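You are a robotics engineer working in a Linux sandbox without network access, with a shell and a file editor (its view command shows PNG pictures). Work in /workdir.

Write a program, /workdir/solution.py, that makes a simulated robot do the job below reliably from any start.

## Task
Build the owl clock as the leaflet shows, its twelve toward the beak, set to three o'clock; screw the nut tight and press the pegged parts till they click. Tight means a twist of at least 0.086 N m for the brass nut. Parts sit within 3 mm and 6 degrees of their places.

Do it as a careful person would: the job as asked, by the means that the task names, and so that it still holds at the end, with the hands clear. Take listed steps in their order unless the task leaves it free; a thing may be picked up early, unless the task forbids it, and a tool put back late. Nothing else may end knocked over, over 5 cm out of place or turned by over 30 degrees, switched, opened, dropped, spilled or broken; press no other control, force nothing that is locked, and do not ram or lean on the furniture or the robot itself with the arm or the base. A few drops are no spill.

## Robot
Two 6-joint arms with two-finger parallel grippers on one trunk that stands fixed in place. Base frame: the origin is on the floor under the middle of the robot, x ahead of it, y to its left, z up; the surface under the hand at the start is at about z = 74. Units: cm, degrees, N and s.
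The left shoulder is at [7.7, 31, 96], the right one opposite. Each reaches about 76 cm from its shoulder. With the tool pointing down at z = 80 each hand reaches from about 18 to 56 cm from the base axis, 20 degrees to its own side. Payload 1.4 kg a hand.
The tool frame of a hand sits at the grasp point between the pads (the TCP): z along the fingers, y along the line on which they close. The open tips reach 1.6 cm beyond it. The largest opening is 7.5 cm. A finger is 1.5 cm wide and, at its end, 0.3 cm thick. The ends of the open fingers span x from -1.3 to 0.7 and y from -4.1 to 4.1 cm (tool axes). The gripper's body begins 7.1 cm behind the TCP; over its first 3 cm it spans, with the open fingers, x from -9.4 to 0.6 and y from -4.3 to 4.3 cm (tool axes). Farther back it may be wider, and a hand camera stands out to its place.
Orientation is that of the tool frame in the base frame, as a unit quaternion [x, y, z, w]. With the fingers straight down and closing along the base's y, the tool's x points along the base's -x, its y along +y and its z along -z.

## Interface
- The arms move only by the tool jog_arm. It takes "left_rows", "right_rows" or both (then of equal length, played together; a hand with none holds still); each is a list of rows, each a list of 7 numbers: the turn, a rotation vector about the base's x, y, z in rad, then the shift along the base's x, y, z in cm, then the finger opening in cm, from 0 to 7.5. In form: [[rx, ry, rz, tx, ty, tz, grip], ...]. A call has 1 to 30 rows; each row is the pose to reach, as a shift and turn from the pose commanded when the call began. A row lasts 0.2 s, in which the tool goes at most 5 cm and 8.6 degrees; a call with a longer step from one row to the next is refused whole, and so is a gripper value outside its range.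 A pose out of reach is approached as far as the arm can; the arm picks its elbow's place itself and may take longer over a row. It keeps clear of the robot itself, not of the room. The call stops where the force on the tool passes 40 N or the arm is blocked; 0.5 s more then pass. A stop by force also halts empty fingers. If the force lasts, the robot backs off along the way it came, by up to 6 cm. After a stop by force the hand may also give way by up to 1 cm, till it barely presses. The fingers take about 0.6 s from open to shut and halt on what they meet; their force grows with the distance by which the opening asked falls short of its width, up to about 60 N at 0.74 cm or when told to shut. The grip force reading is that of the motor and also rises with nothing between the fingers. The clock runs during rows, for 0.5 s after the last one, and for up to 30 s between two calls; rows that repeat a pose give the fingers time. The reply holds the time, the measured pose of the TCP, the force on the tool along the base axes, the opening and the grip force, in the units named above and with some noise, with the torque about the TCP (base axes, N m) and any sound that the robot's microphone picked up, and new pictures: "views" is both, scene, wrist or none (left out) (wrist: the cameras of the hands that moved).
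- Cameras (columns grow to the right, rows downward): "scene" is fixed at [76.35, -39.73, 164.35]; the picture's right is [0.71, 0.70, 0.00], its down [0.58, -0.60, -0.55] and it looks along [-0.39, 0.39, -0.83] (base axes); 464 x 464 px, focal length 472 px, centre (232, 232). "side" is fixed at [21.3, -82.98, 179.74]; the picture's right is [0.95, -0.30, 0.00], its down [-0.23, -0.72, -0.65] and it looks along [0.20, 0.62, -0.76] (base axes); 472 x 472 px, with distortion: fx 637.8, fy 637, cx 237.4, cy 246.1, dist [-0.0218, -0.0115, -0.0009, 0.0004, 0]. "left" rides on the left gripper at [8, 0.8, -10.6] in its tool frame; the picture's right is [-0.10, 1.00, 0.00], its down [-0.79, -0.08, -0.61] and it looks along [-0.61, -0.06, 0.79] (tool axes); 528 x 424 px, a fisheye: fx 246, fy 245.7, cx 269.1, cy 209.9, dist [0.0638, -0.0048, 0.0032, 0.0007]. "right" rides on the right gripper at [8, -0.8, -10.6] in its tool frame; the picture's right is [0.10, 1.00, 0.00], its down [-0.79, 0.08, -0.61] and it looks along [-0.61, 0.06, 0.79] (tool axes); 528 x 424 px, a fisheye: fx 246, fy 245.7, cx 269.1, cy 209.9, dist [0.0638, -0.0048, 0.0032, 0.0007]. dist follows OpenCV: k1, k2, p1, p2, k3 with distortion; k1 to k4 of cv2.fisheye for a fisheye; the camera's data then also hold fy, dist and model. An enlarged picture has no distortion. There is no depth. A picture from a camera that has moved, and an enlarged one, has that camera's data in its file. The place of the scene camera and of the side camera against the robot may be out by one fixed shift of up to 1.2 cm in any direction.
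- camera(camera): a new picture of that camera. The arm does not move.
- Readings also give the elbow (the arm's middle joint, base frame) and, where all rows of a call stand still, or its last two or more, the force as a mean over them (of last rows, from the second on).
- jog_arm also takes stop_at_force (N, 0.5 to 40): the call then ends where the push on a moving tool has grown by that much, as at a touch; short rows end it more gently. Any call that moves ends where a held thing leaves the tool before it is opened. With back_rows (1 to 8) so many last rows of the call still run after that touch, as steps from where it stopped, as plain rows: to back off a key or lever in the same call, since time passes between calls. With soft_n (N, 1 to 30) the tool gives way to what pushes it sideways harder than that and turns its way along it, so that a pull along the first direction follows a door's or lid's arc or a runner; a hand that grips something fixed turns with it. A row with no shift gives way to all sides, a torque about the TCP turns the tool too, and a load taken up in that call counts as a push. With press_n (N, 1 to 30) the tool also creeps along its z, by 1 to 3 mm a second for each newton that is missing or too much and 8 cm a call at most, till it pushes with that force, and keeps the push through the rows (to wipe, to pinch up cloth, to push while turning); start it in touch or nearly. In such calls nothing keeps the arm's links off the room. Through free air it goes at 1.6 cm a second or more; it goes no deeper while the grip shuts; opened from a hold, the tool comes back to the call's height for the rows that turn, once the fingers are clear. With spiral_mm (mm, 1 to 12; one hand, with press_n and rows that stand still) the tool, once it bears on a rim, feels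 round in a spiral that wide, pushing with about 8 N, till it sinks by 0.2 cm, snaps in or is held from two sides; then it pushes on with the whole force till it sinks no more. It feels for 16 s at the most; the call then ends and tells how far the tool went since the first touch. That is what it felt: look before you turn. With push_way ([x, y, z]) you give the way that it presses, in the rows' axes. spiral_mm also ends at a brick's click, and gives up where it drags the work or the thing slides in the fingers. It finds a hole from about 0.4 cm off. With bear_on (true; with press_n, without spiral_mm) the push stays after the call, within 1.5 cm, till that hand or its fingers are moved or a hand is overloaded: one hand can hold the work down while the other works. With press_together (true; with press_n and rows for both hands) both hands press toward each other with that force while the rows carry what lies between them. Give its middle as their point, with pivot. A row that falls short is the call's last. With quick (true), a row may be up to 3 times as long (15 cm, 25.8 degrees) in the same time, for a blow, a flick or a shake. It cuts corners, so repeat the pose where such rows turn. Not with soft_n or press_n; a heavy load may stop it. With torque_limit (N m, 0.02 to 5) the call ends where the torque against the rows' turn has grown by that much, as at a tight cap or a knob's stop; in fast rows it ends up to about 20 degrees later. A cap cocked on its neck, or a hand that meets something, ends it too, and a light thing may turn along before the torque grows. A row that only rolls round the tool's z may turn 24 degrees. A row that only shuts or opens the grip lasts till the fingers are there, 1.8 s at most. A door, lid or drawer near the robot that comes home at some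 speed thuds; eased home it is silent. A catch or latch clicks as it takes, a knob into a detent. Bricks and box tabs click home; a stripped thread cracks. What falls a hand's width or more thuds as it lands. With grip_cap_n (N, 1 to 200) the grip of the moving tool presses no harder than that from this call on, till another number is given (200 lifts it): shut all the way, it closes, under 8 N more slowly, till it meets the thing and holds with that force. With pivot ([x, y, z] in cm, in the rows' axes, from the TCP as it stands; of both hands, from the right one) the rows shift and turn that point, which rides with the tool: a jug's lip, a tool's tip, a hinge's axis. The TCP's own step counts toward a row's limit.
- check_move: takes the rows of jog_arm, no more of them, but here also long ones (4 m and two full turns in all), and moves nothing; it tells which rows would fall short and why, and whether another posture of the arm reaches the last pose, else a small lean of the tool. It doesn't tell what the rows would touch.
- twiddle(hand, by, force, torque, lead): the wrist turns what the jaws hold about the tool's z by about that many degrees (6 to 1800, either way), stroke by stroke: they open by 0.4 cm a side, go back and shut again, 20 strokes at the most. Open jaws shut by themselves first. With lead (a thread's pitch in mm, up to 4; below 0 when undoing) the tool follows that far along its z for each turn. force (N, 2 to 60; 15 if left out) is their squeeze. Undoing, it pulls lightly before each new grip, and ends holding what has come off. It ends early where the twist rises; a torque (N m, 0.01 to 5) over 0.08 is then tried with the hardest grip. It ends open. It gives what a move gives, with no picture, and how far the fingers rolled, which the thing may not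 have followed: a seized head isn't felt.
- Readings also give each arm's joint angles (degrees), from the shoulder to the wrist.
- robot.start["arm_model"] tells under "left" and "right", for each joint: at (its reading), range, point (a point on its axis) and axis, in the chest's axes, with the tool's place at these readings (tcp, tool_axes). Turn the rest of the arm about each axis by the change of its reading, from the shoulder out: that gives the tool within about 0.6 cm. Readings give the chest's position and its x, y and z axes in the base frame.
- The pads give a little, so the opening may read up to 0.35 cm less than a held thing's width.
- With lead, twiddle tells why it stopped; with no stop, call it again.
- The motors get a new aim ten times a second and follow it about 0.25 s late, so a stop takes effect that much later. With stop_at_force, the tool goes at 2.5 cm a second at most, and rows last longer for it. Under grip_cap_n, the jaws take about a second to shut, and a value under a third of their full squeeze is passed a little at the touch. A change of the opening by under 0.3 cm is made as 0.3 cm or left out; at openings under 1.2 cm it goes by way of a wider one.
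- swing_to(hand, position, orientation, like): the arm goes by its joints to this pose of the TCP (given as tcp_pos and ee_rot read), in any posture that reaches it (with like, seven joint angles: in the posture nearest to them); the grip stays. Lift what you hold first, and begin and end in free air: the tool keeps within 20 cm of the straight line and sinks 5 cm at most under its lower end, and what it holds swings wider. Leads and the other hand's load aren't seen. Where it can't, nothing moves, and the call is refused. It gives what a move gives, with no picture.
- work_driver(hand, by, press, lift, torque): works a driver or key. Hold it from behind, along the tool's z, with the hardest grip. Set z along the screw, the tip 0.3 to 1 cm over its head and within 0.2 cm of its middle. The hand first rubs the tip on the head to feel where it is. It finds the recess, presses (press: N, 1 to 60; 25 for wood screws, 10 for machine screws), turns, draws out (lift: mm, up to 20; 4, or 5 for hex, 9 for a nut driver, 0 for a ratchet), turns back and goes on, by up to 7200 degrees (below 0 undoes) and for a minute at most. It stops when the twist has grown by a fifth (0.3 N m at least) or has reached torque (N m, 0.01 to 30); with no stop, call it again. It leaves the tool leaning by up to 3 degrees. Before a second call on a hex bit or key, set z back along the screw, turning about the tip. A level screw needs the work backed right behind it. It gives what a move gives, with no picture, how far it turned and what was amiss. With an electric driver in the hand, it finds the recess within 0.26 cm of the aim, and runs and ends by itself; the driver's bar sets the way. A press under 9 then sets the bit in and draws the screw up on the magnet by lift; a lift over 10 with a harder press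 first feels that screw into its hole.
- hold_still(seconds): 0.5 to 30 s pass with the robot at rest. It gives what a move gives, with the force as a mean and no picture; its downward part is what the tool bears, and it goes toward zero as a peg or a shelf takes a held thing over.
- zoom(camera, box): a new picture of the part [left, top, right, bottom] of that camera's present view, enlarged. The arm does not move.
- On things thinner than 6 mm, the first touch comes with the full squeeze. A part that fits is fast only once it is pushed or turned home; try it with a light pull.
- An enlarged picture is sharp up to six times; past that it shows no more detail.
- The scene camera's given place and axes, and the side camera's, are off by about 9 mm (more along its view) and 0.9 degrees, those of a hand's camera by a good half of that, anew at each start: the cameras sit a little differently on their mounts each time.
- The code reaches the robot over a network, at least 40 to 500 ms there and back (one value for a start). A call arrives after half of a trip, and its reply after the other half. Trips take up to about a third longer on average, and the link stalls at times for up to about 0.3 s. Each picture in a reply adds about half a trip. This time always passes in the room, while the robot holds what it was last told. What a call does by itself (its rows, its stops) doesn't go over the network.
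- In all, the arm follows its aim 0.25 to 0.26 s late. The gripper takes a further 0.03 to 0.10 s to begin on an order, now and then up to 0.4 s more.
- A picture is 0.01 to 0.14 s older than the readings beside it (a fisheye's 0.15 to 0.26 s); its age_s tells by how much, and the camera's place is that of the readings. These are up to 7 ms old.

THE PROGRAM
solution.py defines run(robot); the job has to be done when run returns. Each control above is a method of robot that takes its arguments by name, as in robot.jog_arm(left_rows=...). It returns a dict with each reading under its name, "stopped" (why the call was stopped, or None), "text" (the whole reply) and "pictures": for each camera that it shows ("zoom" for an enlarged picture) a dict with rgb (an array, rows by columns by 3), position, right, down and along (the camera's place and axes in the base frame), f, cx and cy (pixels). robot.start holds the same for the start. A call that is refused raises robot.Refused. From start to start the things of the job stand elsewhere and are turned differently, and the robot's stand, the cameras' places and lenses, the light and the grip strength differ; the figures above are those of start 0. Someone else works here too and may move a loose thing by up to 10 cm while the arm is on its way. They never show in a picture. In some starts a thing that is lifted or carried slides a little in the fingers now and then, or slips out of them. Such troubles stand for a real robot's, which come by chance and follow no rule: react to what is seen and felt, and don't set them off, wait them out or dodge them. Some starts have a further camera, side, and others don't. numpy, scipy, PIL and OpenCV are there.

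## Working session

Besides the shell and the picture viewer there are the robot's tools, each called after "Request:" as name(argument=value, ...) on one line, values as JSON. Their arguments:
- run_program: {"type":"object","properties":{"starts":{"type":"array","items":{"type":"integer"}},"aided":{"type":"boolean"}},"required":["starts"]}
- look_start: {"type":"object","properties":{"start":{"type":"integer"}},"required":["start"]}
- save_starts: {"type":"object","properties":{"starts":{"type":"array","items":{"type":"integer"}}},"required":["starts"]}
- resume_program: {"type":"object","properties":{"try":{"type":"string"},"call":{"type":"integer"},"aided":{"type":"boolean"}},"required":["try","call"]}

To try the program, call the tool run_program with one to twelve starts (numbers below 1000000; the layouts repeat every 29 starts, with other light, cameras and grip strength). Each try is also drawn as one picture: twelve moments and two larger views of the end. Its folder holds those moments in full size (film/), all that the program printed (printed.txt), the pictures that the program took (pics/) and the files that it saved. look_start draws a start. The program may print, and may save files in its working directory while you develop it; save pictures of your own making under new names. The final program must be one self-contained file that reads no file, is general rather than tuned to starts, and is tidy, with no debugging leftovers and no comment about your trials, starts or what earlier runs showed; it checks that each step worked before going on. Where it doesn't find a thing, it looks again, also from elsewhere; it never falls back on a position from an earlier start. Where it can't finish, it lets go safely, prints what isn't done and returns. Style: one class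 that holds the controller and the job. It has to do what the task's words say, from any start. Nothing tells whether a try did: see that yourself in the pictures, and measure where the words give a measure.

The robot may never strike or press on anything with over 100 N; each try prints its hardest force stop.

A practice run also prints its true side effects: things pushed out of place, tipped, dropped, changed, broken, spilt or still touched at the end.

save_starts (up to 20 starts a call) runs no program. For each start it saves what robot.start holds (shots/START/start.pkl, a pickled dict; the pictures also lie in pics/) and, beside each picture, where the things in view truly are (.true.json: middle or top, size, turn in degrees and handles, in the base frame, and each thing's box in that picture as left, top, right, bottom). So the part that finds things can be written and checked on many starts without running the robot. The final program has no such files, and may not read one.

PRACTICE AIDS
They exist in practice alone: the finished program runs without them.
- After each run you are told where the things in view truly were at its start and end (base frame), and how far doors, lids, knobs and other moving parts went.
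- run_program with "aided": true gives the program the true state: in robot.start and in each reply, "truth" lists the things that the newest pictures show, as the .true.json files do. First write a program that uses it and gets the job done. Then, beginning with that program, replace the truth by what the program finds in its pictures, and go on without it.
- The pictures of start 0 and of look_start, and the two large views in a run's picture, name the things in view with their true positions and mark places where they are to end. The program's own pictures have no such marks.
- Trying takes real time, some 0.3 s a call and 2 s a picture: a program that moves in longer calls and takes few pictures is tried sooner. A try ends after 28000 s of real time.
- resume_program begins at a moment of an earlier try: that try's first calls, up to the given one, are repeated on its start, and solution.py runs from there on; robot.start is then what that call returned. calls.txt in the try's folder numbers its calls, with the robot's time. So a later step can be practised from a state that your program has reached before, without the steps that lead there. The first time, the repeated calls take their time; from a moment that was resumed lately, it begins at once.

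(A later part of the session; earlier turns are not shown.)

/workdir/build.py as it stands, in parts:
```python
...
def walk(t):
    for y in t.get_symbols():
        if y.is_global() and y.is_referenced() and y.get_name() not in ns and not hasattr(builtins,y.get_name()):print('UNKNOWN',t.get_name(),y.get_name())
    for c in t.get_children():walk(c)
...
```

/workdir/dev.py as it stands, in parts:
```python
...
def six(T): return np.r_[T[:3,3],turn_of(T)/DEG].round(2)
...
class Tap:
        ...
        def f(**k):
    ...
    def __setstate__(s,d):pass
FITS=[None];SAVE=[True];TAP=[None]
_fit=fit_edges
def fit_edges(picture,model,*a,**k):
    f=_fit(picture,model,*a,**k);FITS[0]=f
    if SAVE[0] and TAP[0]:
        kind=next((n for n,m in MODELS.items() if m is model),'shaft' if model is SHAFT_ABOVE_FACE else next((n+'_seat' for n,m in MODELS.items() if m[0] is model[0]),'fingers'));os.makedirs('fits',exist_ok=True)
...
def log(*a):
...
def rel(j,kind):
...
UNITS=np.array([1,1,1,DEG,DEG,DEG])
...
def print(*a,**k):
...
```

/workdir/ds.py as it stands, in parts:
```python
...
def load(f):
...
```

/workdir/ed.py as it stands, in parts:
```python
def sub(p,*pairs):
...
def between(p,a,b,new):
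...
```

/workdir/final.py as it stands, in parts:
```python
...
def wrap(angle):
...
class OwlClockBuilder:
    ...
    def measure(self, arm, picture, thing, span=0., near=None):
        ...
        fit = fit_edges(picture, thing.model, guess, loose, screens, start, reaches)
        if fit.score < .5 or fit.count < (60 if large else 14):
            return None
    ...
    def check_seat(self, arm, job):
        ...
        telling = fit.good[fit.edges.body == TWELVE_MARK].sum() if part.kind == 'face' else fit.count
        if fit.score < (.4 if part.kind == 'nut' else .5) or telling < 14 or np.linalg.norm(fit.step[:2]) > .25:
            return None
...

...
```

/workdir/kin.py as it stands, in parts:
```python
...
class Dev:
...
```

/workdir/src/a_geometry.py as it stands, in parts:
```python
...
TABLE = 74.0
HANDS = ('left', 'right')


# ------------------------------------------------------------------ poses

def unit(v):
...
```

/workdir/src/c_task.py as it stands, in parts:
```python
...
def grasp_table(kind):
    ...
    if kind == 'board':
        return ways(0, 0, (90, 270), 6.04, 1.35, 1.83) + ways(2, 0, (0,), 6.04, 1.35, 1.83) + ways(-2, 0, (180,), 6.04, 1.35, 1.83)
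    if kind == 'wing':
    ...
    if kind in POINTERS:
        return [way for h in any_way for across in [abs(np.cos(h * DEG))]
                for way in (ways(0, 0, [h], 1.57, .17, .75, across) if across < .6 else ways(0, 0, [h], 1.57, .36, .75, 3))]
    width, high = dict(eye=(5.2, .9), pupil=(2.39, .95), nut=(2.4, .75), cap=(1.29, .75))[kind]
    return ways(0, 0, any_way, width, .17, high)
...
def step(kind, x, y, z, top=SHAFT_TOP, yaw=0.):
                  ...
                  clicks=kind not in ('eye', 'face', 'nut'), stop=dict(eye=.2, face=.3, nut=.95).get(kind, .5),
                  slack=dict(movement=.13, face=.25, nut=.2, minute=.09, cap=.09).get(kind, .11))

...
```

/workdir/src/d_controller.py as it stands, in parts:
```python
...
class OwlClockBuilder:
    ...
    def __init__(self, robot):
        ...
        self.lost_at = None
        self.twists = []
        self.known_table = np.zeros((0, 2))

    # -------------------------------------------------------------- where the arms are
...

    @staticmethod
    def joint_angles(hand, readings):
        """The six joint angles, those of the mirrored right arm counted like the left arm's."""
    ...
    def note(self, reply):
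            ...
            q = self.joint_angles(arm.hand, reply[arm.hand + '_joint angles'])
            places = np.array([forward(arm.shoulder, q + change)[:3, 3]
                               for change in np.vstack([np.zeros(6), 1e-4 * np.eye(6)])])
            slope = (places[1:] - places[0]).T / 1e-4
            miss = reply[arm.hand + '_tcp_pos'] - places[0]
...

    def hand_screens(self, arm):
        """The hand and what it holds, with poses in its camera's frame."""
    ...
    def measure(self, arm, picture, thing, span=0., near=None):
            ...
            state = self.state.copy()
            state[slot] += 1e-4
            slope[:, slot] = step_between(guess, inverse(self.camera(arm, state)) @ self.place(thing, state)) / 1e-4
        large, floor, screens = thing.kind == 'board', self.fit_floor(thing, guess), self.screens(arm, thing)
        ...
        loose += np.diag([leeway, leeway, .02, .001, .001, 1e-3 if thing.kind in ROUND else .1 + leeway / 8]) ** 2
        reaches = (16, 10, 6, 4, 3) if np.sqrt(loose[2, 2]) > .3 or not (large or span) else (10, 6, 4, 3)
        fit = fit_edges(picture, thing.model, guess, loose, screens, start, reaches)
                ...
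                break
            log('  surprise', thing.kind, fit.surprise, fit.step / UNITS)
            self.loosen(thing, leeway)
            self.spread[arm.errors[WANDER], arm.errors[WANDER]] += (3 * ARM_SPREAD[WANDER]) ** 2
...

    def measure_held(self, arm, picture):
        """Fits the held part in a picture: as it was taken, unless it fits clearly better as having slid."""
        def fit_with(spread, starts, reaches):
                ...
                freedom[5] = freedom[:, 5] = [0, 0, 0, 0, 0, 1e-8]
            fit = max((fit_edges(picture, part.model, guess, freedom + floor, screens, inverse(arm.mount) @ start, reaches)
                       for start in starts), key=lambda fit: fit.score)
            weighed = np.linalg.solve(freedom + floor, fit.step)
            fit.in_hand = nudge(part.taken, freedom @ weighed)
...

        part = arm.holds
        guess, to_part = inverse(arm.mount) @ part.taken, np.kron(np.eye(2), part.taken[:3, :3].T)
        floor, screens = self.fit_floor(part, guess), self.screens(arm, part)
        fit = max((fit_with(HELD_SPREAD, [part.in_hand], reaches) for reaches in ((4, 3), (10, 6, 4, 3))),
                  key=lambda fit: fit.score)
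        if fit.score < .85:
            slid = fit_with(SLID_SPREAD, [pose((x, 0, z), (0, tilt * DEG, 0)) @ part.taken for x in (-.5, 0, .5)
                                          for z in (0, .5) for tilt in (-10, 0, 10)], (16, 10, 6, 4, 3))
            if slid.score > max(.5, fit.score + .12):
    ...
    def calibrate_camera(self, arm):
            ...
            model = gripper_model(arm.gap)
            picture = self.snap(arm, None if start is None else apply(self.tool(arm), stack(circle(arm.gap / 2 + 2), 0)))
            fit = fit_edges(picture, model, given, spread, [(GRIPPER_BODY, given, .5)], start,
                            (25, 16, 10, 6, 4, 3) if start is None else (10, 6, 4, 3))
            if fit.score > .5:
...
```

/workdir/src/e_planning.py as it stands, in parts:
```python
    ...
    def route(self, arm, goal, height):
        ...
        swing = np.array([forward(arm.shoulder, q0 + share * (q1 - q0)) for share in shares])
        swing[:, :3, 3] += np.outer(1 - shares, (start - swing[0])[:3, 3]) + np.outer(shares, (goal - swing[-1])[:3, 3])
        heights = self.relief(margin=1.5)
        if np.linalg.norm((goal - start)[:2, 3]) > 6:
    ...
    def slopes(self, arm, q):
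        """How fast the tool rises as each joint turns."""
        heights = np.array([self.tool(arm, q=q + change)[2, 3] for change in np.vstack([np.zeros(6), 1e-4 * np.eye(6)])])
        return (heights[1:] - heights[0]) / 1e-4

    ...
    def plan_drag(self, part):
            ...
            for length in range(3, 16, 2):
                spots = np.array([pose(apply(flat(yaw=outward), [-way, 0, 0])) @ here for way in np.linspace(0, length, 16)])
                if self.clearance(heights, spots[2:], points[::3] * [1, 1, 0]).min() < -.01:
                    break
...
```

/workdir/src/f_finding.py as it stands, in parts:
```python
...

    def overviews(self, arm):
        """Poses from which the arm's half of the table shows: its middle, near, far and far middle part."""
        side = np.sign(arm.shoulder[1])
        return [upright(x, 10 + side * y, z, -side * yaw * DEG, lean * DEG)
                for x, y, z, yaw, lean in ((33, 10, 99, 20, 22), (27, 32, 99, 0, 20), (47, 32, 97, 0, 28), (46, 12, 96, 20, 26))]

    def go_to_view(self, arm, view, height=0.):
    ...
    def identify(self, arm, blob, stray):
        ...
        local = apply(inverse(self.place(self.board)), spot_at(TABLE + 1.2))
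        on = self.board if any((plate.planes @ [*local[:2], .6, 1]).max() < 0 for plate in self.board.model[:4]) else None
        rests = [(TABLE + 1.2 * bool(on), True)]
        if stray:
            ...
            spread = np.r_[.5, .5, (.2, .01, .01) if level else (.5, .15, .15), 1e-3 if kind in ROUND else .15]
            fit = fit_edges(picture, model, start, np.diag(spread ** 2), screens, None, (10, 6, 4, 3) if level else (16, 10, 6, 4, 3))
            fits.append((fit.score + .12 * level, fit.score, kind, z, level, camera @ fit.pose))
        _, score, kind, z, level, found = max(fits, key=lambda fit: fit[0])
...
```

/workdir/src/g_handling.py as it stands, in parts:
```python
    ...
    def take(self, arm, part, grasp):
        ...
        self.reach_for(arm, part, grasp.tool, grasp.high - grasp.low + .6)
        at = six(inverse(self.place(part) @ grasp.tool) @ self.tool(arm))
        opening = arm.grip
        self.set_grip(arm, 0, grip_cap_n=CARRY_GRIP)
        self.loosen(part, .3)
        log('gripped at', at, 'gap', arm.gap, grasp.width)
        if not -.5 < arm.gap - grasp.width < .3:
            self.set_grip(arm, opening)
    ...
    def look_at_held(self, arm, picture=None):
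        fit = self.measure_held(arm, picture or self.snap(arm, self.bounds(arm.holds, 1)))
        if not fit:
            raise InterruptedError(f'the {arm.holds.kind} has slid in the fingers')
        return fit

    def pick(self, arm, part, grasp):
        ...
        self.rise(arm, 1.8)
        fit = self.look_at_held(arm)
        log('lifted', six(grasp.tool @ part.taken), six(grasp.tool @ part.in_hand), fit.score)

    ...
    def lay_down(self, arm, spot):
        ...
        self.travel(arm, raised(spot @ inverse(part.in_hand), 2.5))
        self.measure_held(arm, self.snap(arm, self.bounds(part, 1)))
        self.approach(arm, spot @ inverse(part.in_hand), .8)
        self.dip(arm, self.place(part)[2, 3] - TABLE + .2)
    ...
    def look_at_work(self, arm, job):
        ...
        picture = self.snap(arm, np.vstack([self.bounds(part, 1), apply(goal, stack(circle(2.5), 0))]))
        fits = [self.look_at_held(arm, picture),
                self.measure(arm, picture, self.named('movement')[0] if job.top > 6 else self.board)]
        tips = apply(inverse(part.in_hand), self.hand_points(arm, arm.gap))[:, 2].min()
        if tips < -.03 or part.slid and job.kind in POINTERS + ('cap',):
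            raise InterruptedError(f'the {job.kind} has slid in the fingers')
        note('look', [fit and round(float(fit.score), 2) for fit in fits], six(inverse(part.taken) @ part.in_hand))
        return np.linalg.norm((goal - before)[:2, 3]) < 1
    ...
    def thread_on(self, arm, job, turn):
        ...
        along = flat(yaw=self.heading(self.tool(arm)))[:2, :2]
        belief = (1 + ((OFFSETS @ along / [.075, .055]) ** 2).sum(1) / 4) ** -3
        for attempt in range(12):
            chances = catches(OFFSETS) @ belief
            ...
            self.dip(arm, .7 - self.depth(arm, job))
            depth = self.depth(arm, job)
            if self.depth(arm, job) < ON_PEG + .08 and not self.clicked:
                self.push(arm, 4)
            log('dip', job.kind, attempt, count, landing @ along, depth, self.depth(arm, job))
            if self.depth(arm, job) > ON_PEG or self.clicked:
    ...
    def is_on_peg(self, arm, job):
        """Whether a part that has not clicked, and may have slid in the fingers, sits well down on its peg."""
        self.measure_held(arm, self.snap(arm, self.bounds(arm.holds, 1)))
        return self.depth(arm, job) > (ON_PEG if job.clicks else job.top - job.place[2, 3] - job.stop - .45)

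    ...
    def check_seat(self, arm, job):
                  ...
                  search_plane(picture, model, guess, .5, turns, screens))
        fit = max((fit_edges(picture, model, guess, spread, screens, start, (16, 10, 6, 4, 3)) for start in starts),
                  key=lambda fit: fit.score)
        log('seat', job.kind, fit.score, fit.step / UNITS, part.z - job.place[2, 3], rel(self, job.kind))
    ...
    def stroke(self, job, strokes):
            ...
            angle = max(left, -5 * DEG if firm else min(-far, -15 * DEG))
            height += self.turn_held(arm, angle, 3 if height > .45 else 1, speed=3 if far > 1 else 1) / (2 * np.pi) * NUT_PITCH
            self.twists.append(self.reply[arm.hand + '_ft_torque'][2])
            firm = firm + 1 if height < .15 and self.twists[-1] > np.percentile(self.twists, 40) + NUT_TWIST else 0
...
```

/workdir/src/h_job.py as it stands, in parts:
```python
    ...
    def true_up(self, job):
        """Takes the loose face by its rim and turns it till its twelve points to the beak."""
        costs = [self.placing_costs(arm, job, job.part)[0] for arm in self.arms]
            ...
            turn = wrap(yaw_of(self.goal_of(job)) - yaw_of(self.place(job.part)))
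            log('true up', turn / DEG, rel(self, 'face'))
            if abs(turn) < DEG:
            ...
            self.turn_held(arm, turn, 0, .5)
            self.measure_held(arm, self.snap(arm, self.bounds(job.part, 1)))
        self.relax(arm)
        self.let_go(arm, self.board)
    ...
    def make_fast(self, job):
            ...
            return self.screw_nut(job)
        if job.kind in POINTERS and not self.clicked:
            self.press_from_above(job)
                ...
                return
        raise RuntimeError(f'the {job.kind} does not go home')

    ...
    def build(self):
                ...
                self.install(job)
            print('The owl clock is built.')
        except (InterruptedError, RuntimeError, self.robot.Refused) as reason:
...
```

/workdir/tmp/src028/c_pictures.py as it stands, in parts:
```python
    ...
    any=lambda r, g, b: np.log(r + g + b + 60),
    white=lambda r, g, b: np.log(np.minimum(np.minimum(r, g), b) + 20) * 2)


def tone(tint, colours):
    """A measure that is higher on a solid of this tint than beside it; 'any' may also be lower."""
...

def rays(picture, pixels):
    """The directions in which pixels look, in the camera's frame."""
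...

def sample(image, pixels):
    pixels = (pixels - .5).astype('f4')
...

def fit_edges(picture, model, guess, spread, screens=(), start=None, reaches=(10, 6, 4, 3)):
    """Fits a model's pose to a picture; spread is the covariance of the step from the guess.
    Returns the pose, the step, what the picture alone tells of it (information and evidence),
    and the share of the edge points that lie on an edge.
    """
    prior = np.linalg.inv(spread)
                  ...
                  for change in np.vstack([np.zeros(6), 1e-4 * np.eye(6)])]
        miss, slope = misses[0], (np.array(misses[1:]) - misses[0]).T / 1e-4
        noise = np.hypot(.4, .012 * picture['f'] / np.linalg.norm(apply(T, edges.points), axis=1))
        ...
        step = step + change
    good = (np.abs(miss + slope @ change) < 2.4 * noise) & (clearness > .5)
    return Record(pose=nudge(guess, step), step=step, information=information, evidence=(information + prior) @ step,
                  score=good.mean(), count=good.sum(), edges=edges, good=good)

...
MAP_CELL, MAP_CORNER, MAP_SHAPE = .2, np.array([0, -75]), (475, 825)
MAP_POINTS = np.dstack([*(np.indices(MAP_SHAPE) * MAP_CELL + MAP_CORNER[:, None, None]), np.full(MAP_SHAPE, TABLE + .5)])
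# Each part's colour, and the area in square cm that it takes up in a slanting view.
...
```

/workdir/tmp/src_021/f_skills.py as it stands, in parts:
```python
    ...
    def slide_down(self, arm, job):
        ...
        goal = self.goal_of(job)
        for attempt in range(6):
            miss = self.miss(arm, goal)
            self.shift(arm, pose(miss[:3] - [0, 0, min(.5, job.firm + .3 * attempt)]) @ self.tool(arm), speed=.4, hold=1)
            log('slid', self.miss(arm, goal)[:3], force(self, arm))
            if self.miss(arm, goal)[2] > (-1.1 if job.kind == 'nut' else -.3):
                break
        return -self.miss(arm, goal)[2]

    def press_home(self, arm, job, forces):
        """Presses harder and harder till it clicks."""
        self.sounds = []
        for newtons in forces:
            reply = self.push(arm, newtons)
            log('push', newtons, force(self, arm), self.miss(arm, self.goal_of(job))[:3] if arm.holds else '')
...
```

```bash
cd /workdir && cp -r src tmp/src030 && cat ed.py && python - <<'E'
from ed import *
sub('src/c_pictures.py',
("""    good = (np.abs(miss + slope @ change) < 2.4 * noise) & (clearness > .5)
""","""    good = (np.abs(miss + slope @ change) < 2.4 * noise) & (clearness > .5)
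    due = (clearness > .5) | np.array([body.tint != 'any' for body in model])[edges.body]
"""),
("score=good.mean(), count","score=good.sum() / max(due.sum(), 14), count"),
("""    and the share of the edge points that lie on an edge.
""","""    and as a score the share of the edge points that lie on an edge. Edges of 'any' tint may fade.
"""))
s=open('src/c_pictures.py').read()
a=s.index('def rays(');b=s.index('def sample(');open('src/c_pictures.py','w').write(s[:a]+s[b:])
sub('src/c_pictures.py',
("MAP_POINTS = np.dstack([*(np.indices(MAP_SHAPE) * MAP_CELL + MAP_CORNER[:, None, None]), np.full(MAP_SHAPE, TABLE + .5)])",
 "MAP_POINTS = np.dstack([*np.indices(MAP_SHAPE) * MAP_CELL, np.zeros(MAP_SHAPE)]) + [*MAP_CORNER, TABLE + .5]"))
sub('src/c_task.py',
("        return ways(0, 0, (90, 270), 6.04, 1.35, 1.83) + ways(2, 0, (0,), 6.04, 1.35, 1.83) + ways(-2, 0, (180,), 6.04, 1.35, 1.83)",
 "        return [way for x, h in ((0, 90), (0, 270), (2, 0), (-2, 180)) for way in ways(x, 0, [h], 6.04, 1.35, 1.83)]"),
("""        return [way for h in any_way for across in [abs(np.cos(h * DEG))]
                for way in (ways(0, 0, [h], 1.57, .17, .75, across) if across < .6 else ways(0, 0, [h], 1.57, .36, .75, 3))]
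""","""        askew = [abs(np.cos(h * DEG)) for h in any_way]
        return [way for h, share in zip(any_way, askew)
                for way in ways(0, 0, [h], 1.57, *((.17, .75, share) if share < .6 else (.36, .75, 3)))]
"""),
("slack=dict(movement=.13, face=.25, nut=.2, minute=.09, cap=.09).get(kind, .11))",
 "slack=dict(movement=.1, face=.25, nut=.2, hour=.12, minute=.08, cap=.07).get(kind, .14))"))
sub('src/d_controller.py',
("""    def hand_screens(self, arm):""","""    @staticmethod
    def hand_screens(arm):"""),
("""            log('  surprise', thing.kind, fit.surprise, fit.step / UNITS)
""","""            log('  surprise', thing.kind, fit.surprise, fit.score, fit.count, fit.step / UNITS)
            if large and (fit.score < .62 or fit.count < 110):
                return None
"""),
("""            fit = max((fit_edges(picture, part.model, guess, freedom + floor, screens, inverse(arm.mount) @ start, reaches)
                       for start in starts), key=lambda fit: fit.score)
""","""            fit = max((fit_edges(picture, part.model, guess, freedom + floor, screens, hand @ start, reaches)
                       for start in starts), key=lambda fit: fit.score)
"""),
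("""        part = arm.holds
        guess, to_part = inverse(arm.mount) @ part.taken, np.kron""","""        part, hand = arm.holds, inverse(arm.mount)
        guess, to_part = hand @ part.taken, np.kron"""),
("""            picture = self.snap(arm, None if start is None else apply(self.tool(arm), stack(circle(arm.gap / 2 + 2), 0)))
""","""            tips = apply(self.tool(arm), stack(circle(arm.gap / 2 + 2), 0))
            picture = self.snap(arm, None if start is None else tips)
"""))
sub('src/e_planning.py',
("""        swing[:, :3, 3] += np.outer(1 - shares, (start - swing[0])[:3, 3]) + np.outer(shares, (goal - swing[-1])[:3, 3])
""","""        swing[:, :3, 3] += np.c_[1 - shares, shares] @ np.array([start - swing[0], goal - swing[-1]])[:, :3, 3]
"""),
("""        heights = np.array([self.tool(arm, q=q + change)[2, 3] for change in np.vstack([np.zeros(6), 1e-4 * np.eye(6)])])
""","""        heights = np.array([self.tool(arm, q=q + change)[2, 3] for change in PROBES])
"""),
("return (heights[1:] - heights[0]) / 1e-4","return (heights[1:] - heights[0]) / TINY"),
("""                spots = np.array([pose(apply(flat(yaw=outward), [-way, 0, 0])) @ here for way in np.linspace(0, length, 16)])
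""","""                spots = np.array([pose(-way * flat(yaw=outward)[:3, 0]) @ here for way in np.linspace(0, length, 16)])
"""))
sub('src/a_geometry.py',("HANDS = ('left', 'right')\n","HANDS = ('left', 'right')\n# No change, then a tiny change of each of six numbers, for taking slopes.\nTINY = 1e-4\nPROBES = np.vstack([np.zeros(6), TINY * np.eye(6)])\n"))
sub('src/c_pictures.py',("""                  for change in np.vstack([np.zeros(6), 1e-4 * np.eye(6)])]""","""                  for change in PROBES]"""),("misses[0]).T / 1e-4","misses[0]).T / TINY"))
sub('src/d_controller.py',("""            places = np.array([forward(arm.shoulder, q + change)[:3, 3]
                               for change in np.vstack([np.zeros(6), 1e-4 * np.eye(6)])])
            slope = (places[1:] - places[0]).T / 1e-4""","""            places = np.array([forward(arm.shoulder, q + change)[:3, 3] for change in PROBES])
            slope = (places[1:] - places[0]).T / TINY"""),("state[slot] += 1e-4","state[slot] += TINY"),("self.place(thing, state)) / 1e-4","self.place(thing, state)) / TINY"))
sub('src/f_finding.py',
("    def overviews(self, arm):","    @staticmethod\n    def overviews(arm):"),
("""        return [upright(x, 10 + side * y, z, -side * yaw * DEG, lean * DEG)
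                for x, y, z, yaw, lean in ((33, 10, 99, 20, 22), (27, 32, 99, 0, 20), (47, 32, 97, 0, 28), (46, 12, 96, 20, 26))]
""","""        views = (33, 10, 99, 20, 22), (27, 32, 99, 0, 20), (47, 32, 97, 0, 28), (46, 12, 96, 20, 26)
        return [upright(x, 10 + side * y, z, -side * yaw * DEG, lean * DEG) for x, y, z, yaw, lean in views]
"""),
("""        on = self.board if any((plate.planes @ [*local[:2], .6, 1]).max() < 0 for plate in self.board.model[:4]) else None
""","""        outside = min((plate.planes @ [*local[:2], .6, 1]).max() for plate in self.board.model[:4])
        on = self.board if outside < 0 else None
"""),
("""            fit = fit_edges(picture, model, start, np.diag(spread ** 2), screens, None, (10, 6, 4, 3) if level else (16, 10, 6, 4, 3))
""","""            fit = fit_edges(picture, model, start, np.diag(spread ** 2), screens, None, NEAR if level else FAR)
"""))
sub('src/g_handling.py',
("""        at = six(inverse(self.place(part) @ grasp.tool) @ self.tool(arm))
""","""        log('gripping at', six(inverse(self.place(part) @ grasp.tool) @ self.tool(arm)))
"""),
("        log('gripped at', at, 'gap', arm.gap, grasp.width)\n","        log('gap', arm.gap, grasp.width)\n"),
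("""        fit = self.measure_held(arm, picture or self.snap(arm, self.bounds(arm.holds, 1)))
        if not fit:
            raise InterruptedError(f'the {arm.holds.kind} has slid in the fingers')
        return fit
""","""        if not self.measure_held(arm, picture):
            raise InterruptedError(f'the {arm.holds.kind} has slid in the fingers')
"""),
("""        fit = self.look_at_held(arm)
        log('lifted', six(grasp.tool @ part.taken), six(grasp.tool @ part.in_hand), fit.score)""",
"""        self.look_at_held(arm)
        log('lifted', six(grasp.tool @ part.taken), six(grasp.tool @ part.in_hand), SCORES[-1:])"""),
("""        self.measure_held(arm, self.snap(arm, self.bounds(part, 1)))
""","""        self.measure_held(arm)
"""),
("""        self.measure_held(arm, self.snap(arm, self.bounds(arm.holds, 1)))
""","""        self.measure_held(arm)
"""),
("""        fits = [self.look_at_held(arm, picture),
                self.measure(arm, picture, self.named('movement')[0] if job.top > 6 else self.board)]
""","""        self.look_at_held(arm, picture)
        self.measure(arm, picture, self.named('movement')[0] if job.top > 6 else self.board)
"""),
("[fit and round(float(fit.score), 2) for fit in fits]","SCORES[-3:]"),
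("""        belief = (1 + ((OFFSETS @ along / [.075, .055]) ** 2).sum(1) / 4) ** -3
        for attempt in range(12):""","""        belief = (1 + (((OFFSETS @ along + [.02, 0]) / [.08, .045]) ** 2).sum(1) / 4) ** -3
        for _ in range(9):"""),
("""            depth = self.depth(arm, job)
""",""),
("log('dip', job.kind, attempt, count, landing @ along, depth, self.depth(arm, job))","log('dip', job.kind, _, count, landing @ along, 0, self.depth(arm, job))"),
("""            height += self.turn_held(arm, angle, 3 if height > .45 else 1, speed=3 if far > 1 else 1) / (2 * np.pi) * NUT_PITCH
""","""            turned = self.turn_held(arm, angle, force=3 if height > .45 else 1, speed=3 if far > 1 else 1)
            height += turned / (2 * np.pi) * NUT_PITCH
"""),
("start, (16, 10, 6, 4, 3)) for start in starts),\n                  key=lambda fit: fit.score)","start, FAR) for start in starts),\n                  key=lambda fit: fit.score)"))
sub('src/d_controller.py',
("    def measure_held(self, arm, picture):","    def measure_held(self, arm, picture=None):"),
("""        part, hand = arm.holds, inverse(arm.mount)
""","""        part, hand = arm.holds, inverse(arm.mount)
        picture = picture or self.snap(arm, self.bounds(part, 1))
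"""),
("reaches = (16, 10, 6, 4, 3) if np.sqrt(loose[2, 2]) > .3 or not (large or span) else (10, 6, 4, 3)","reaches = FAR if np.sqrt(loose[2, 2]) > .3 or not (large or span) else NEAR"),
("""        fit = max((fit_with(HELD_SPREAD, [part.in_hand], reaches) for reaches in ((4, 3), (10, 6, 4, 3))),
                  key=lambda fit: fit.score)""","""        fit = max((fit_with(HELD_SPREAD, [part.in_hand], reaches) for reaches in (NEAR[2:], NEAR)),
                  key=lambda fit: fit.score)"""),
("for tilt in (-10, 0, 10)], (16, 10, 6, 4, 3))","for tilt in (-10, 0, 10)], FAR)"),
("""            fit = fit_edges(picture, model, given, spread, [(GRIPPER_BODY, given, .5)], start,
                            (25, 16, 10, 6, 4, 3) if start is None else (10, 6, 4, 3))""","""            fit = fit_edges(picture, model, given, spread, [(GRIPPER_BODY, given, .5)], start,
                            (25, *FAR) if start is None else NEAR)"""))
sub('src/c_pictures.py',("reaches=(10, 6, 4, 3)):","reaches=NEAR):"),
("""    white=lambda r, g, b: np.log(np.minimum(np.minimum(r, g), b) + 20) * 2)
""","""    white=lambda r, g, b: np.log(np.minimum(np.minimum(r, g), b) + 20) * 2)
# How many pixels aside an edge is sought in each round of a fit.
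NEAR, FAR = (10, 6, 4, 3), (16, 10, 6, 4, 3)
"""))
sub('src/h_job.py',
("            self.measure_held(arm, self.snap(arm, self.bounds(job.part, 1)))\n","            self.measure_held(arm)\n"),
('"""Takes the loose face by its rim and turns it till its twelve points to the beak."""','"""Takes a part that is still loose on its peg and turns it till it points the right way."""'),
("log('true up', turn / DEG, rel(self, 'face'))","log('true up', turn / DEG, rel(self, job.kind))"))
between('src/h_job.py',"        if job.kind in POINTERS and not self.clicked:","        raise RuntimeError(f'the {job.kind} does not go home')",
"""        for attempt in range(6):
            seat, loose = self.find_on_seat(job), job.clicks and not self.clicked
            if not seat and not (loose and attempt == 0):
                self.lose(job.part, 'is not on its peg')
            if seat and (loose or not job.clicks) and abs(seat.turn) > (2 + .6 * attempt) * DEG:
                self.true_up(job)
            elif loose or seat.height > .25 and job.kind in TOPS:
                self.press_from_above(job)
            elif seat.height < .25:
                if abs(seat.turn) > 6 * DEG:
                    self.flaws.append(f'the {job.kind} has clicked home {abs(seat.turn) / DEG:.0f} degrees askew')
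                return
""")
sub('src/h_job.py',("            print('The owl clock is built.')","            print(', but '.join(['The owl clock is built', *self.flaws]) + '.')"))
sub('src/d_controller.py',("        self.twists = []\n","        self.twists = []\n        self.flaws = []\n"))
sub('dev.py',("FITS=[None];","SCORES=[];FITS=[None];"),("FITS[0]=f\n","FITS[0]=f;SCORES.append((round(float(f.score),2),int(f.count)))\n"))
E
sed -n '/def make_fast/,/def install/p' src/h_job.py; python build.py
```

```text
def sub(p,*pairs):
    s=open(p).read()
    for a,b in pairs:
        assert a in s,(p,a)
        s=s.replace(a,b,1)
    open(p,'w').write(s)
def between(p,a,b,new):
    s=open(p).read();i=s.index(a);k=s.index(b,i) if b else len(s)
    open(p,'w').write(s[:i]+new+s[k:])
    def make_fast(self, job):
        """Sees to it that a part on its peg has clicked home, sits low and points the right way."""
        if job.kind == 'face':
            self.named('movement')[0].model = SHAFT_ABOVE_FACE
        if job.kind == 'nut':
            return self.screw_nut(job)
        for attempt in range(6):
            seat, loose = self.find_on_seat(job), job.clicks and not self.clicked
            if not seat and not (loose and attempt == 0):
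                self.lose(job.part, 'is not on its peg')
            if seat and (loose or not job.clicks) and abs(seat.turn) > (2 + .6 * attempt) * DEG:
                self.true_up(job)
            elif loose or seat.height > .25 and job.kind in TOPS:
                self.press_from_above(job)
            elif seat.height < .25:
                if abs(seat.turn) > 6 * DEG:
                    self.flaws.append(f'the {job.kind} has clicked home {abs(seat.turn) / DEG:.0f} degrees askew')
                return
        raise RuntimeError(f'the {job.kind} does not go home')

    def install(self, job):
unused globals []
UNKNOWN top x
UNKNOWN top kind
UNKNOWN top way
UNKNOWN top lean
UNKNOWN top body
lines 2020 long [(1785, 121)]
```

```bash
cd /workdir && python - <<'E'
from ed import *
sub('src/h_job.py',("if not seat and not (loose and attempt == 0):","if not seat and not (loose and attempt == 0 and job.kind in POINTERS):"))
sub('src/g_handling.py',("fit.score < (.4 if part.kind == 'nut' else .5) or","fit.score < .5 or"))
E
python build.py; sed -n 1785p final.py; cat > t14.py <<'E'
from dev import *
import dev,glob,sys
for f in sorted(glob.glob('runs/0[23]*/fits/*_nut*.pkl')):
    try:
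        p,kind,a,k=pickle.load(open(f,'rb'));p['smooth']=cv2.GaussianBlur(p['rgb'].astype('f4'),(0,0),.7)
        fit=dev._fit(p,MODELS['nut'],*a,**k)
        if fit.score>.45:print(f[5:],round(fit.score,2),fit.count,end=' | ')
    except Exception as e:pass
E
python t14.py | fold -w 220 | tail -30
```

```text
unused globals []
UNKNOWN top x
UNKNOWN top kind
UNKNOWN top way
UNKNOWN top lean
UNKNOWN top body
lines 2020 long [(1785, 121)]
        return Record(height=(found - goal)[2, 3], turn=0. if part.kind in ROUND else wrap(yaw_of(found) - yaw_of(goal)))
027_start3/fits/0490_nut.pkl 0.84 70 | 027_start7/fits/0570_nut.pkl 0.8 70 | 027_start7/fits/0572_nut.pkl 0.79 66 | 027_start7/fits/0573_nut.pkl 0.79 67 | 027_start7/fits/0588_nut.pkl 0.87 73 | 027_start9/fits/0071_nut.p
kl 0.85 64 | 027_start9/fits/0086_nut.pkl 0.9 62 | 028_start12/fits/0494_nut.pkl 0.9 69 | 028_start12/fits/0496_nut.pkl 0.91 72 | 028_start4/fits/0681_nut.pkl 0.95 71 | 028_start9/fits/0071_nut.pkl 0.93 66 | 028_start9/f
its/0086_nut.pkl 0.86 64 | 030_start11/fits/0570_nut.pkl 0.61 48 | 030_start11/fits/0574_nut.pkl 0.87 69 | 030_start11/fits/0577_nut.pkl 0.79 64 | 030_start5/fits/0637_nut.pkl 0.51 31 | 
```

```bash
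cd /workdir && python - <<'E'
from ed import *
sub('src/g_handling.py',("""        return Record(height=(found - goal)[2, 3], turn=0. if part.kind in ROUND else wrap(yaw_of(found) - yaw_of(goal)))
""","""        turn = 0. if part.kind in ROUND else wrap(yaw_of(found) - yaw_of(goal))
        return Record(height=(found - goal)[2, 3], turn=turn)
"""))
E
sed -i "s/and not hasattr(builtins,y.get_name()):/and not hasattr(builtins,y.get_name()) and t.get_name()!='top':/" build.py && python build.py && cp final.py solution.py
```

```text
unused globals []
lines 2021 long []
```

Request:
run_program(starts=[30,31,35,39], aided=false)

```text
start 30: the program ran to its end; ended at 1160 s after 562 calls; force stops 0; side effects: none; picture: runs/031_start30/film.png
truly, at the start (base frame, cm): owl board middle [53.4, 12.1, 75.4], turned -84.0 degrees; clock face middle [53.0, 42.1, 74.7], turned -84.0 degrees; eye disc middle [66.6, -9.4, 74.4], turned 117.0 degrees; eye disc middle [49.1, -7.2, 74.4], turned -80.0 degrees; clock movement middle [41.2, 49.8, 76.6], turned 17.0 degrees; brass nut middle [38.2, 37.0, 74.4], turned -80.0 degrees; hour hand middle [50.1, 56.3, 74.4], turned 164.0 degrees; minute hand middle [70.0, 33.4, 74.4], turned 103.0 degrees; centre cap middle [30.7, 43.0, 74.5], turned 28.0 degrees; owl wing middle [39.3, -15.0, 74.4], turned 170.0 degrees; owl pupil middle [47.8, -17.6, 74.7], turned 21.0 degrees; owl foot middle [48.8, -35.2, 74.5], turned 152.0 degrees; owl wing middle [37.3, -31.6, 74.4], turned -86.0 degrees; owl pupil middle [32.3, -17.6, 74.7], turned 38.0 degrees; owl foot middle [57.3, -6.5, 74.5], turned -89.0 degrees; owl beak middle [54.4, -28.7, 74.6], turned 134.0 degrees
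truly, at the end (base frame, cm): owl board middle [47.6, 14.1, 75.4], turned -84.0 degrees; clock face middle [53.0, 42.1, 74.7], turned -84.0 degrees; eye disc middle [55.5, 11.2, 75.7], turned 156.0 degrees; eye disc middle [61.9, 9.2, 75.6], turned -106.0 degrees; clock movement middle [41.2, 49.8, 76.6], turned 17.0 degrees; brass nut middle [38.2, 37.0, 74.4], turned -80.0 degrees; hour hand middle [50.1, 56.3, 74.4], turned 164.0 degrees; minute hand middle [70.0, 33.4, 74.4], turned 103.0 degrees; centre cap middle [30.7, 43.0, 74.5], turned 28.0 degrees; owl wing middle [42.7, 22.5, 75.7], turned -85.0 degrees; owl pupil middle [47.8, -17.6, 74.7], turned 21.0 degrees; owl foot middle [35.6, 9.5, 75.7], turned -85.0 degrees; owl wing middle [44.5, 4.9, 75.7], turned -84.0 degrees; owl pupil middle [32.3, -17.6, 74.7], turned 38.0 degrees; owl foot middle [35.0, 16.3, 75.7], turned -84.0 degrees; owl beak middle [51.4, 14.5, 75.8], turned -85.0 degrees
Setback: the wing is not where it was.
Setback: the eye is not on its peg.
Setback: the eye has gone from under the hand.
Setback: the eye has gone from under the hand.
Setback: the eye is not where it was.
Setback: the eye has gone from under the hand.
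Setback: the eye has gone from under the hand.
Setback: the eye is not where it was.
Setback: the eye is not where it was.
Setback: the eye is not where it was.
Setback: the eye is not where it was.
Setback: the eye is not where it was.
Setback: the eye has gone from under the hand.
Setback: the eye has gone from under the hand.
Setback: the eye has gone from under the hand.
Setback: the eye has gone from under the hand.
Setback: the eye is not where it was.
Setback: the eye is not where it was.
Setback: the eye is not where it was.
Giving up: the eye cannot be put in its place. Not done: eye, pupil, pupil, movement, face, nut, hour, minute, cap.

start 31: the program ran to its end; ended at 1745 s after 832 calls; force stops 0; side effects: none; picture: runs/031_start31/film.png
truly, at the start (base frame, cm): owl board middle [44.6, 10.7, 75.4], turned -90.0 degrees; clock face middle [46.5, 35.2, 74.7], turned -169.0 degrees; eye disc middle [53.2, -16.5, 74.4], turned 174.0 degrees; eye disc middle [46.2, -40.2, 74.4], turned -65.0 degrees; clock movement middle [33.9, 38.2, 76.6], turned 6.0 degrees; brass nut middle [54.5, 57.1, 74.4], turned 178.0 degrees; hour hand middle [24.6, 33.9, 74.4], turned 145.0 degrees; minute hand middle [34.4, 50.6, 74.4], turned 57.0 degrees; centre cap middle [64.2, 32.6, 74.5], turned -149.0 degrees; owl wing middle [31.7, -9.6, 74.4], turned 10.0 degrees; owl pupil middle [39.1, -10.3, 74.7], turned 116.0 degrees; owl foot middle [25.6, -7.4, 74.5], turned -96.0 degrees; owl wing middle [45.0, -19.6, 74.4], turned 26.0 degrees; owl pupil middle [29.7, -18.5, 74.7], turned 135.0 degrees; owl foot middle [46.5, -30.8, 74.5], turned -92.0 degrees; owl beak middle [36.1, -23.9, 74.6], turned 16.0 degrees
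truly, at the end (base frame, cm): owl board middle [44.7, 10.7, 75.4], turned -91.0 degrees; clock face middle [40.7, 10.7, 77.5], turned -90.0 degrees; eye disc middle [52.2, 7.1, 75.7], turned -141.0 degrees; eye disc middle [52.3, 14.3, 75.7], turned 174.0 degrees; clock movement middle [41.4, 10.8, 77.8], turned -90.0 degrees; brass nut middle [40.7, 10.8, 77.6], turned 99.0 degrees; hour hand middle [40.7, 9.4, 78.5], turned -90.0 degrees; minute hand middle [42.8, 10.8, 79.4], turned -91.0 degrees; centre cap middle [40.7, 10.8, 80.4], turned -148.0 degrees; owl wing middle [40.6, 2.0, 75.7], turned -91.0 degrees; owl pupil middle [52.2, 7.1, 76.8], turned -79.0 degrees; owl foot middle [32.3, 7.5, 75.7], turned -91.0 degrees; owl wing middle [40.7, 19.6, 75.7], turned -91.0 degrees; owl pupil middle [52.3, 14.3, 76.8], turned 105.0 degrees; owl foot middle [32.3, 14.3, 75.7], turned -91.0 degrees; owl beak middle [48.5, 10.7, 75.8], turned -90.0 degrees
Setback: the wing is not where it was.
Setback: the nut has slid in the fingers.
The owl clock is built.

start 35: the program ran to its end; ended at 3089 s after 1392 calls; force stops 1, the hardest at 60 N; side effects: none; picture: runs/031_start35/film.png
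truly, at the start (base frame, cm): owl board middle [46.5, 8.4, 75.4], turned -84.0 degrees; clock face middle [54.6, 34.9, 74.7], turned -174.0 degrees; eye disc middle [37.2, -33.6, 74.4], turned -153.0 degrees; eye disc middle [50.5, -21.1, 74.4], turned 118.0 degrees; clock movement middle [41.1, 34.2, 76.6], turned 90.0 degrees; brass nut middle [36.2, 45.1, 74.4], turned -20.0 degrees; hour hand middle [49.1, 62.1, 74.4], turned 155.0 degrees; minute hand middle [39.7, 27.2, 74.4], turned -138.0 degrees; centre cap middle [54.2, 44.2, 74.5], turned -47.0 degrees; owl wing middle [49.8, -12.6, 74.4], turned -97.0 degrees; owl pupil middle [52.3, -31.1, 74.7], turned -90.0 degrees; owl foot middle [59.9, -11.8, 74.5], turned 91.0 degrees; owl wing middle [66.2, -23.2, 74.4], turned -180.0 degrees; owl pupil middle [65.2, -4.9, 74.7], turned -17.0 degrees; owl foot middle [36.6, -22.6, 74.5], turned -71.0 degrees; owl beak middle [38.2, -8.5, 74.6], turned 28.0 degrees
truly, at the end (base frame, cm): owl board middle [46.3, 11.4, 75.4], turned -87.0 degrees; clock face middle [42.4, 11.2, 77.5], turned -88.0 degrees; eye disc middle [53.7, 15.3, 75.7], turned -103.0 degrees; eye disc middle [54.0, 8.1, 75.7], turned 151.0 degrees; clock movement middle [43.1, 11.2, 77.8], turned -87.0 degrees; brass nut middle [42.4, 11.2, 77.6], turned 24.0 degrees; hour hand middle [42.4, 9.9, 78.5], turned -88.0 degrees; minute hand middle [44.5, 11.3, 79.4], turned -88.0 degrees; centre cap middle [42.4, 11.2, 80.4], turned 164.0 degrees; owl wing middle [42.7, 2.4, 75.7], turned -87.0 degrees; owl pupil middle [54.0, 8.1, 76.8], turned -60.0 degrees; owl foot middle [33.8, 14.2, 75.7], turned -87.0 degrees; owl wing middle [41.9, 20.0, 75.7], turned -88.0 degrees; owl pupil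 middle [53.7, 15.3, 76.8], turned 45.0 degrees; owl foot middle [34.1, 7.4, 75.7], turned -88.0 degrees; owl beak middle [50.1, 11.6, 75.8], turned -87.0 degrees
Setback: the hand was stopped on its way.
Setback: the movement lies a little elsewhere.
Setback: the movement does not find its peg.
Setback: the cap has slid in the fingers.
Setback: the cap does not find its peg.
Setback: the cap does not find its peg.
Setback: the cap does not find its peg.
Setback: the cap does not find its peg.
Setback: the cap has slid in the fingers.
The owl clock is built.

start 39: the program ran to its end; ended at 1934 s after 894 calls; force stops 0; side effects: none; picture: runs/031_start39/film.png
truly, at the start (base frame, cm): owl board middle [52.3, 9.9, 75.4], turned -97.0 degrees; clock face middle [61.4, 37.2, 74.7], turned 81.0 degrees; eye disc middle [72.7, -35.8, 74.4], turned 44.0 degrees; eye disc middle [53.9, -23.8, 74.4], turned -58.0 degrees; clock movement middle [47.7, 31.0, 76.6], turned -160.0 degrees; brass nut middle [37.9, 34.4, 74.4], turned -30.0 degrees; hour hand middle [39.7, 51.3, 74.4], turned 105.0 degrees; minute hand middle [38.8, 40.9, 74.4], turned 153.0 degrees; centre cap middle [59.7, 27.2, 74.5], turned 120.0 degrees; owl wing middle [66.2, -12.1, 74.4], turned -111.0 degrees; owl pupil middle [69.5, -23.6, 74.7], turned -88.0 degrees; owl foot middle [54.7, -15.9, 74.5], turned -104.0 degrees; owl wing middle [45.9, -12.9, 74.4], turned 74.0 degrees; owl pupil middle [37.2, -25.1, 74.7], turned 59.0 degrees; owl foot middle [61.3, -27.7, 74.5], turned -138.0 degrees; owl beak middle [61.9, -19.7, 74.6], turned 20.0 degrees
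truly, at the end (base frame, cm): owl board middle [52.3, 9.9, 75.4], turned -97.0 degrees; clock face middle [48.4, 10.4, 77.5], turned -97.0 degrees; eye disc middle [60.2, 12.6, 75.7], turned 68.0 degrees; eye disc middle [59.3, 5.5, 75.7], turned -21.0 degrees; clock movement middle [49.1, 10.3, 77.8], turned -97.0 degrees; brass nut middle [48.4, 10.4, 77.6], turned -50.0 degrees; hour hand middle [48.2, 9.1, 78.5], turned -96.0 degrees; minute hand middle [50.5, 10.1, 79.4], turned -97.0 degrees; centre cap middle [48.4, 10.4, 80.4], turned -66.0 degrees; owl wing middle [49.3, 19.1, 75.7], turned -97.0 degrees; owl pupil middle [60.2, 12.6, 76.8], turned -62.0 degrees; owl foot middle [39.6, 8.0, 75.7], turned -97.0 degrees; owl wing middle [47.2, 1.7, 75.7], turned -97.0 degrees; owl pupil middle [59.4, 5.5, 76.8], turned 87.0 degrees; owl foot middle [40.4, 14.8, 75.7], turned -98.0 degrees; owl beak middle [56.1, 9.5, 75.8], turned -97.0 degrees
The owl clock is built.
```

```bash
cd /workdir; ls runs/031_start30; ls runs/031_start30/pics | wc -l; head -5 runs/031_start30/calls.txt | cut -c1-200; cat runs/031_start30/printed.txt | head -5; ls runs/031_start30/pics | grep png | sed -n '1,400p' | tr '\n' ' ' | cut -c1-3000
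```

```text
calls.txt
film
film.png
pics
printed.txt
solution.py
570
1 0.9 s swing_to
2 4.0 s jog_arm
3 5.2 s swing_to
4 8.0 s jog_arm
5 9.1 s jog_arm
Setback: the wing is not where it was.
Setback: the eye is not on its peg.
Setback: the eye has gone from under the hand.
Setback: the eye has gone from under the hand.
Setback: the eye is not where it was.
000_left.png 000_right.png 000_scene.png 000_side.png 007_right.png 010_zoom.png 012_zoom.png 014_right.png 017_right.png 020_right.png 023_right.png 026_right.png 029_right.png 033_right.png 036_right.png 039_right.png 040_zoom.png 041_zoom.png 042_zoom.png 043_zoom.png 044_zoom.png 046_zoom.png 047_zoom.png 050_right.png 051_zoom.png 052_zoom.png 053_zoom.png 058_left.png 061_zoom.png 063_zoom.png 066_left.png 068_left.png 071_left.png 074_left.png 076_left.png 079_left.png 083_left.png 086_left.png 088_left.png 089_zoom.png 090_zoom.png 091_zoom.png 093_zoom.png 094_zoom.png 096_left.png 097_zoom.png 101_zoom.png 103_right.png 104_zoom.png 107_zoom.png 110_zoom.png 114_zoom.png 117_zoom.png 119_right.png 120_zoom.png 123_right.png 124_zoom.png 132_right.png 133_zoom.png 135_right.png 136_zoom.png 139_right.png 140_zoom.png 142_zoom.png 144_zoom.png 149_zoom.png 151_zoom.png 153_zoom.png 159_zoom.png 164_zoom.png 166_zoom.png 169_zoom.png 171_zoom.png 175_left.png 176_zoom.png 178_left.png 179_zoom.png 188_left.png 189_zoom.png 191_left.png 192_zoom.png 196_zoom.png 198_zoom.png 202_zoom.png 204_zoom.png 208_right.png 209_zoom.png 211_right.png 212_zoom.png 224_right.png 225_zoom.png 227_zoom.png 230_zoom.png 233_zoom.png 235_zoom.png 237_zoom.png 243_zoom.png 247_zoom.png 249_zoom.png 253_zoom.png 255_zoom.png 257_left.png 258_zoom.png 260_left.png 261_zoom.png 273_left.png 274_zoom.png 278_zoom.png 280_zoom.png 284_zoom.png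 286_zoom.png 288_zoom.png 294_zoom.png 298_zoom.png 300_zoom.png 303_zoom.png 305_zoom.png 308_left.png 309_zoom.png 311_left.png 312_zoom.png 322_left.png 323_zoom.png 326_zoom.png 328_zoom.png 331_zoom.png 333_zoom.png 335_left.png 336_zoom.png 338_left.png 339_zoom.png 347_left.png 348_zoom.png 353_zoom.png 356_left.png 358_left.png 359_zoom.png 362_left.png 363_zoom.png 365_left.png 366_zoom.png 368_left.png 369_zoom.png 371_left.png 372_zoom.png 374_left.png 375_zoom.png 377_zoom.png 380_zoom.png 381_zoom.png 383_left.png 384_zoom.png 386_left.png 387_zoom.png 389_left.png 390_zoom.png 392_zoom.png 394_zoom.png 395_zoom.png 397_left.png 398_zoom.png 401_zoom.png 403_left.png 404_zoom.png 406_left.png 407_zoom.png 409_left.png 410_zoom.png 413_zoom.png 415_zoom.png 421_zoom.png 423_zoom.png 425_zoom.png 430_zoom.png 433_zoom.png 435_zoom.png 438_zoom.png 441_zoom.png 443_left.png 444_zoom.png 446_left.png 447_zoom.png 450_zoom.png 453_left.png 454_zoom.png 456_zoom.png 458_zoom.png 459_zoom.png 461_left.png 462_zoom.png 464_left.png 465_zoom.png 468_left.png 469_zoom.png 471_zoom.png 473_zoom.png 474_zoom.png 476_left.png 477_zoom.png 479_left.png 480_zoom.png 482_left.png 483_zoom.png 485_zoom.png 487_left.png 488_zoom.png 490_left.png 491_zoom.png 494_left.png 495_zoom.png 497_zoom.png 499_left.png 500_zoom.png 502_left.png 503_zoom.png 505_left.png 506_zoom.png 508_zoom.png 510_left.png 511_zoom.png 513_zoom.png 515_left.png 516_zoom.png 518_left.png 519_zoom.png 522_left.png 523_zoom.png 525_zoom.png 527_left.png 5
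```

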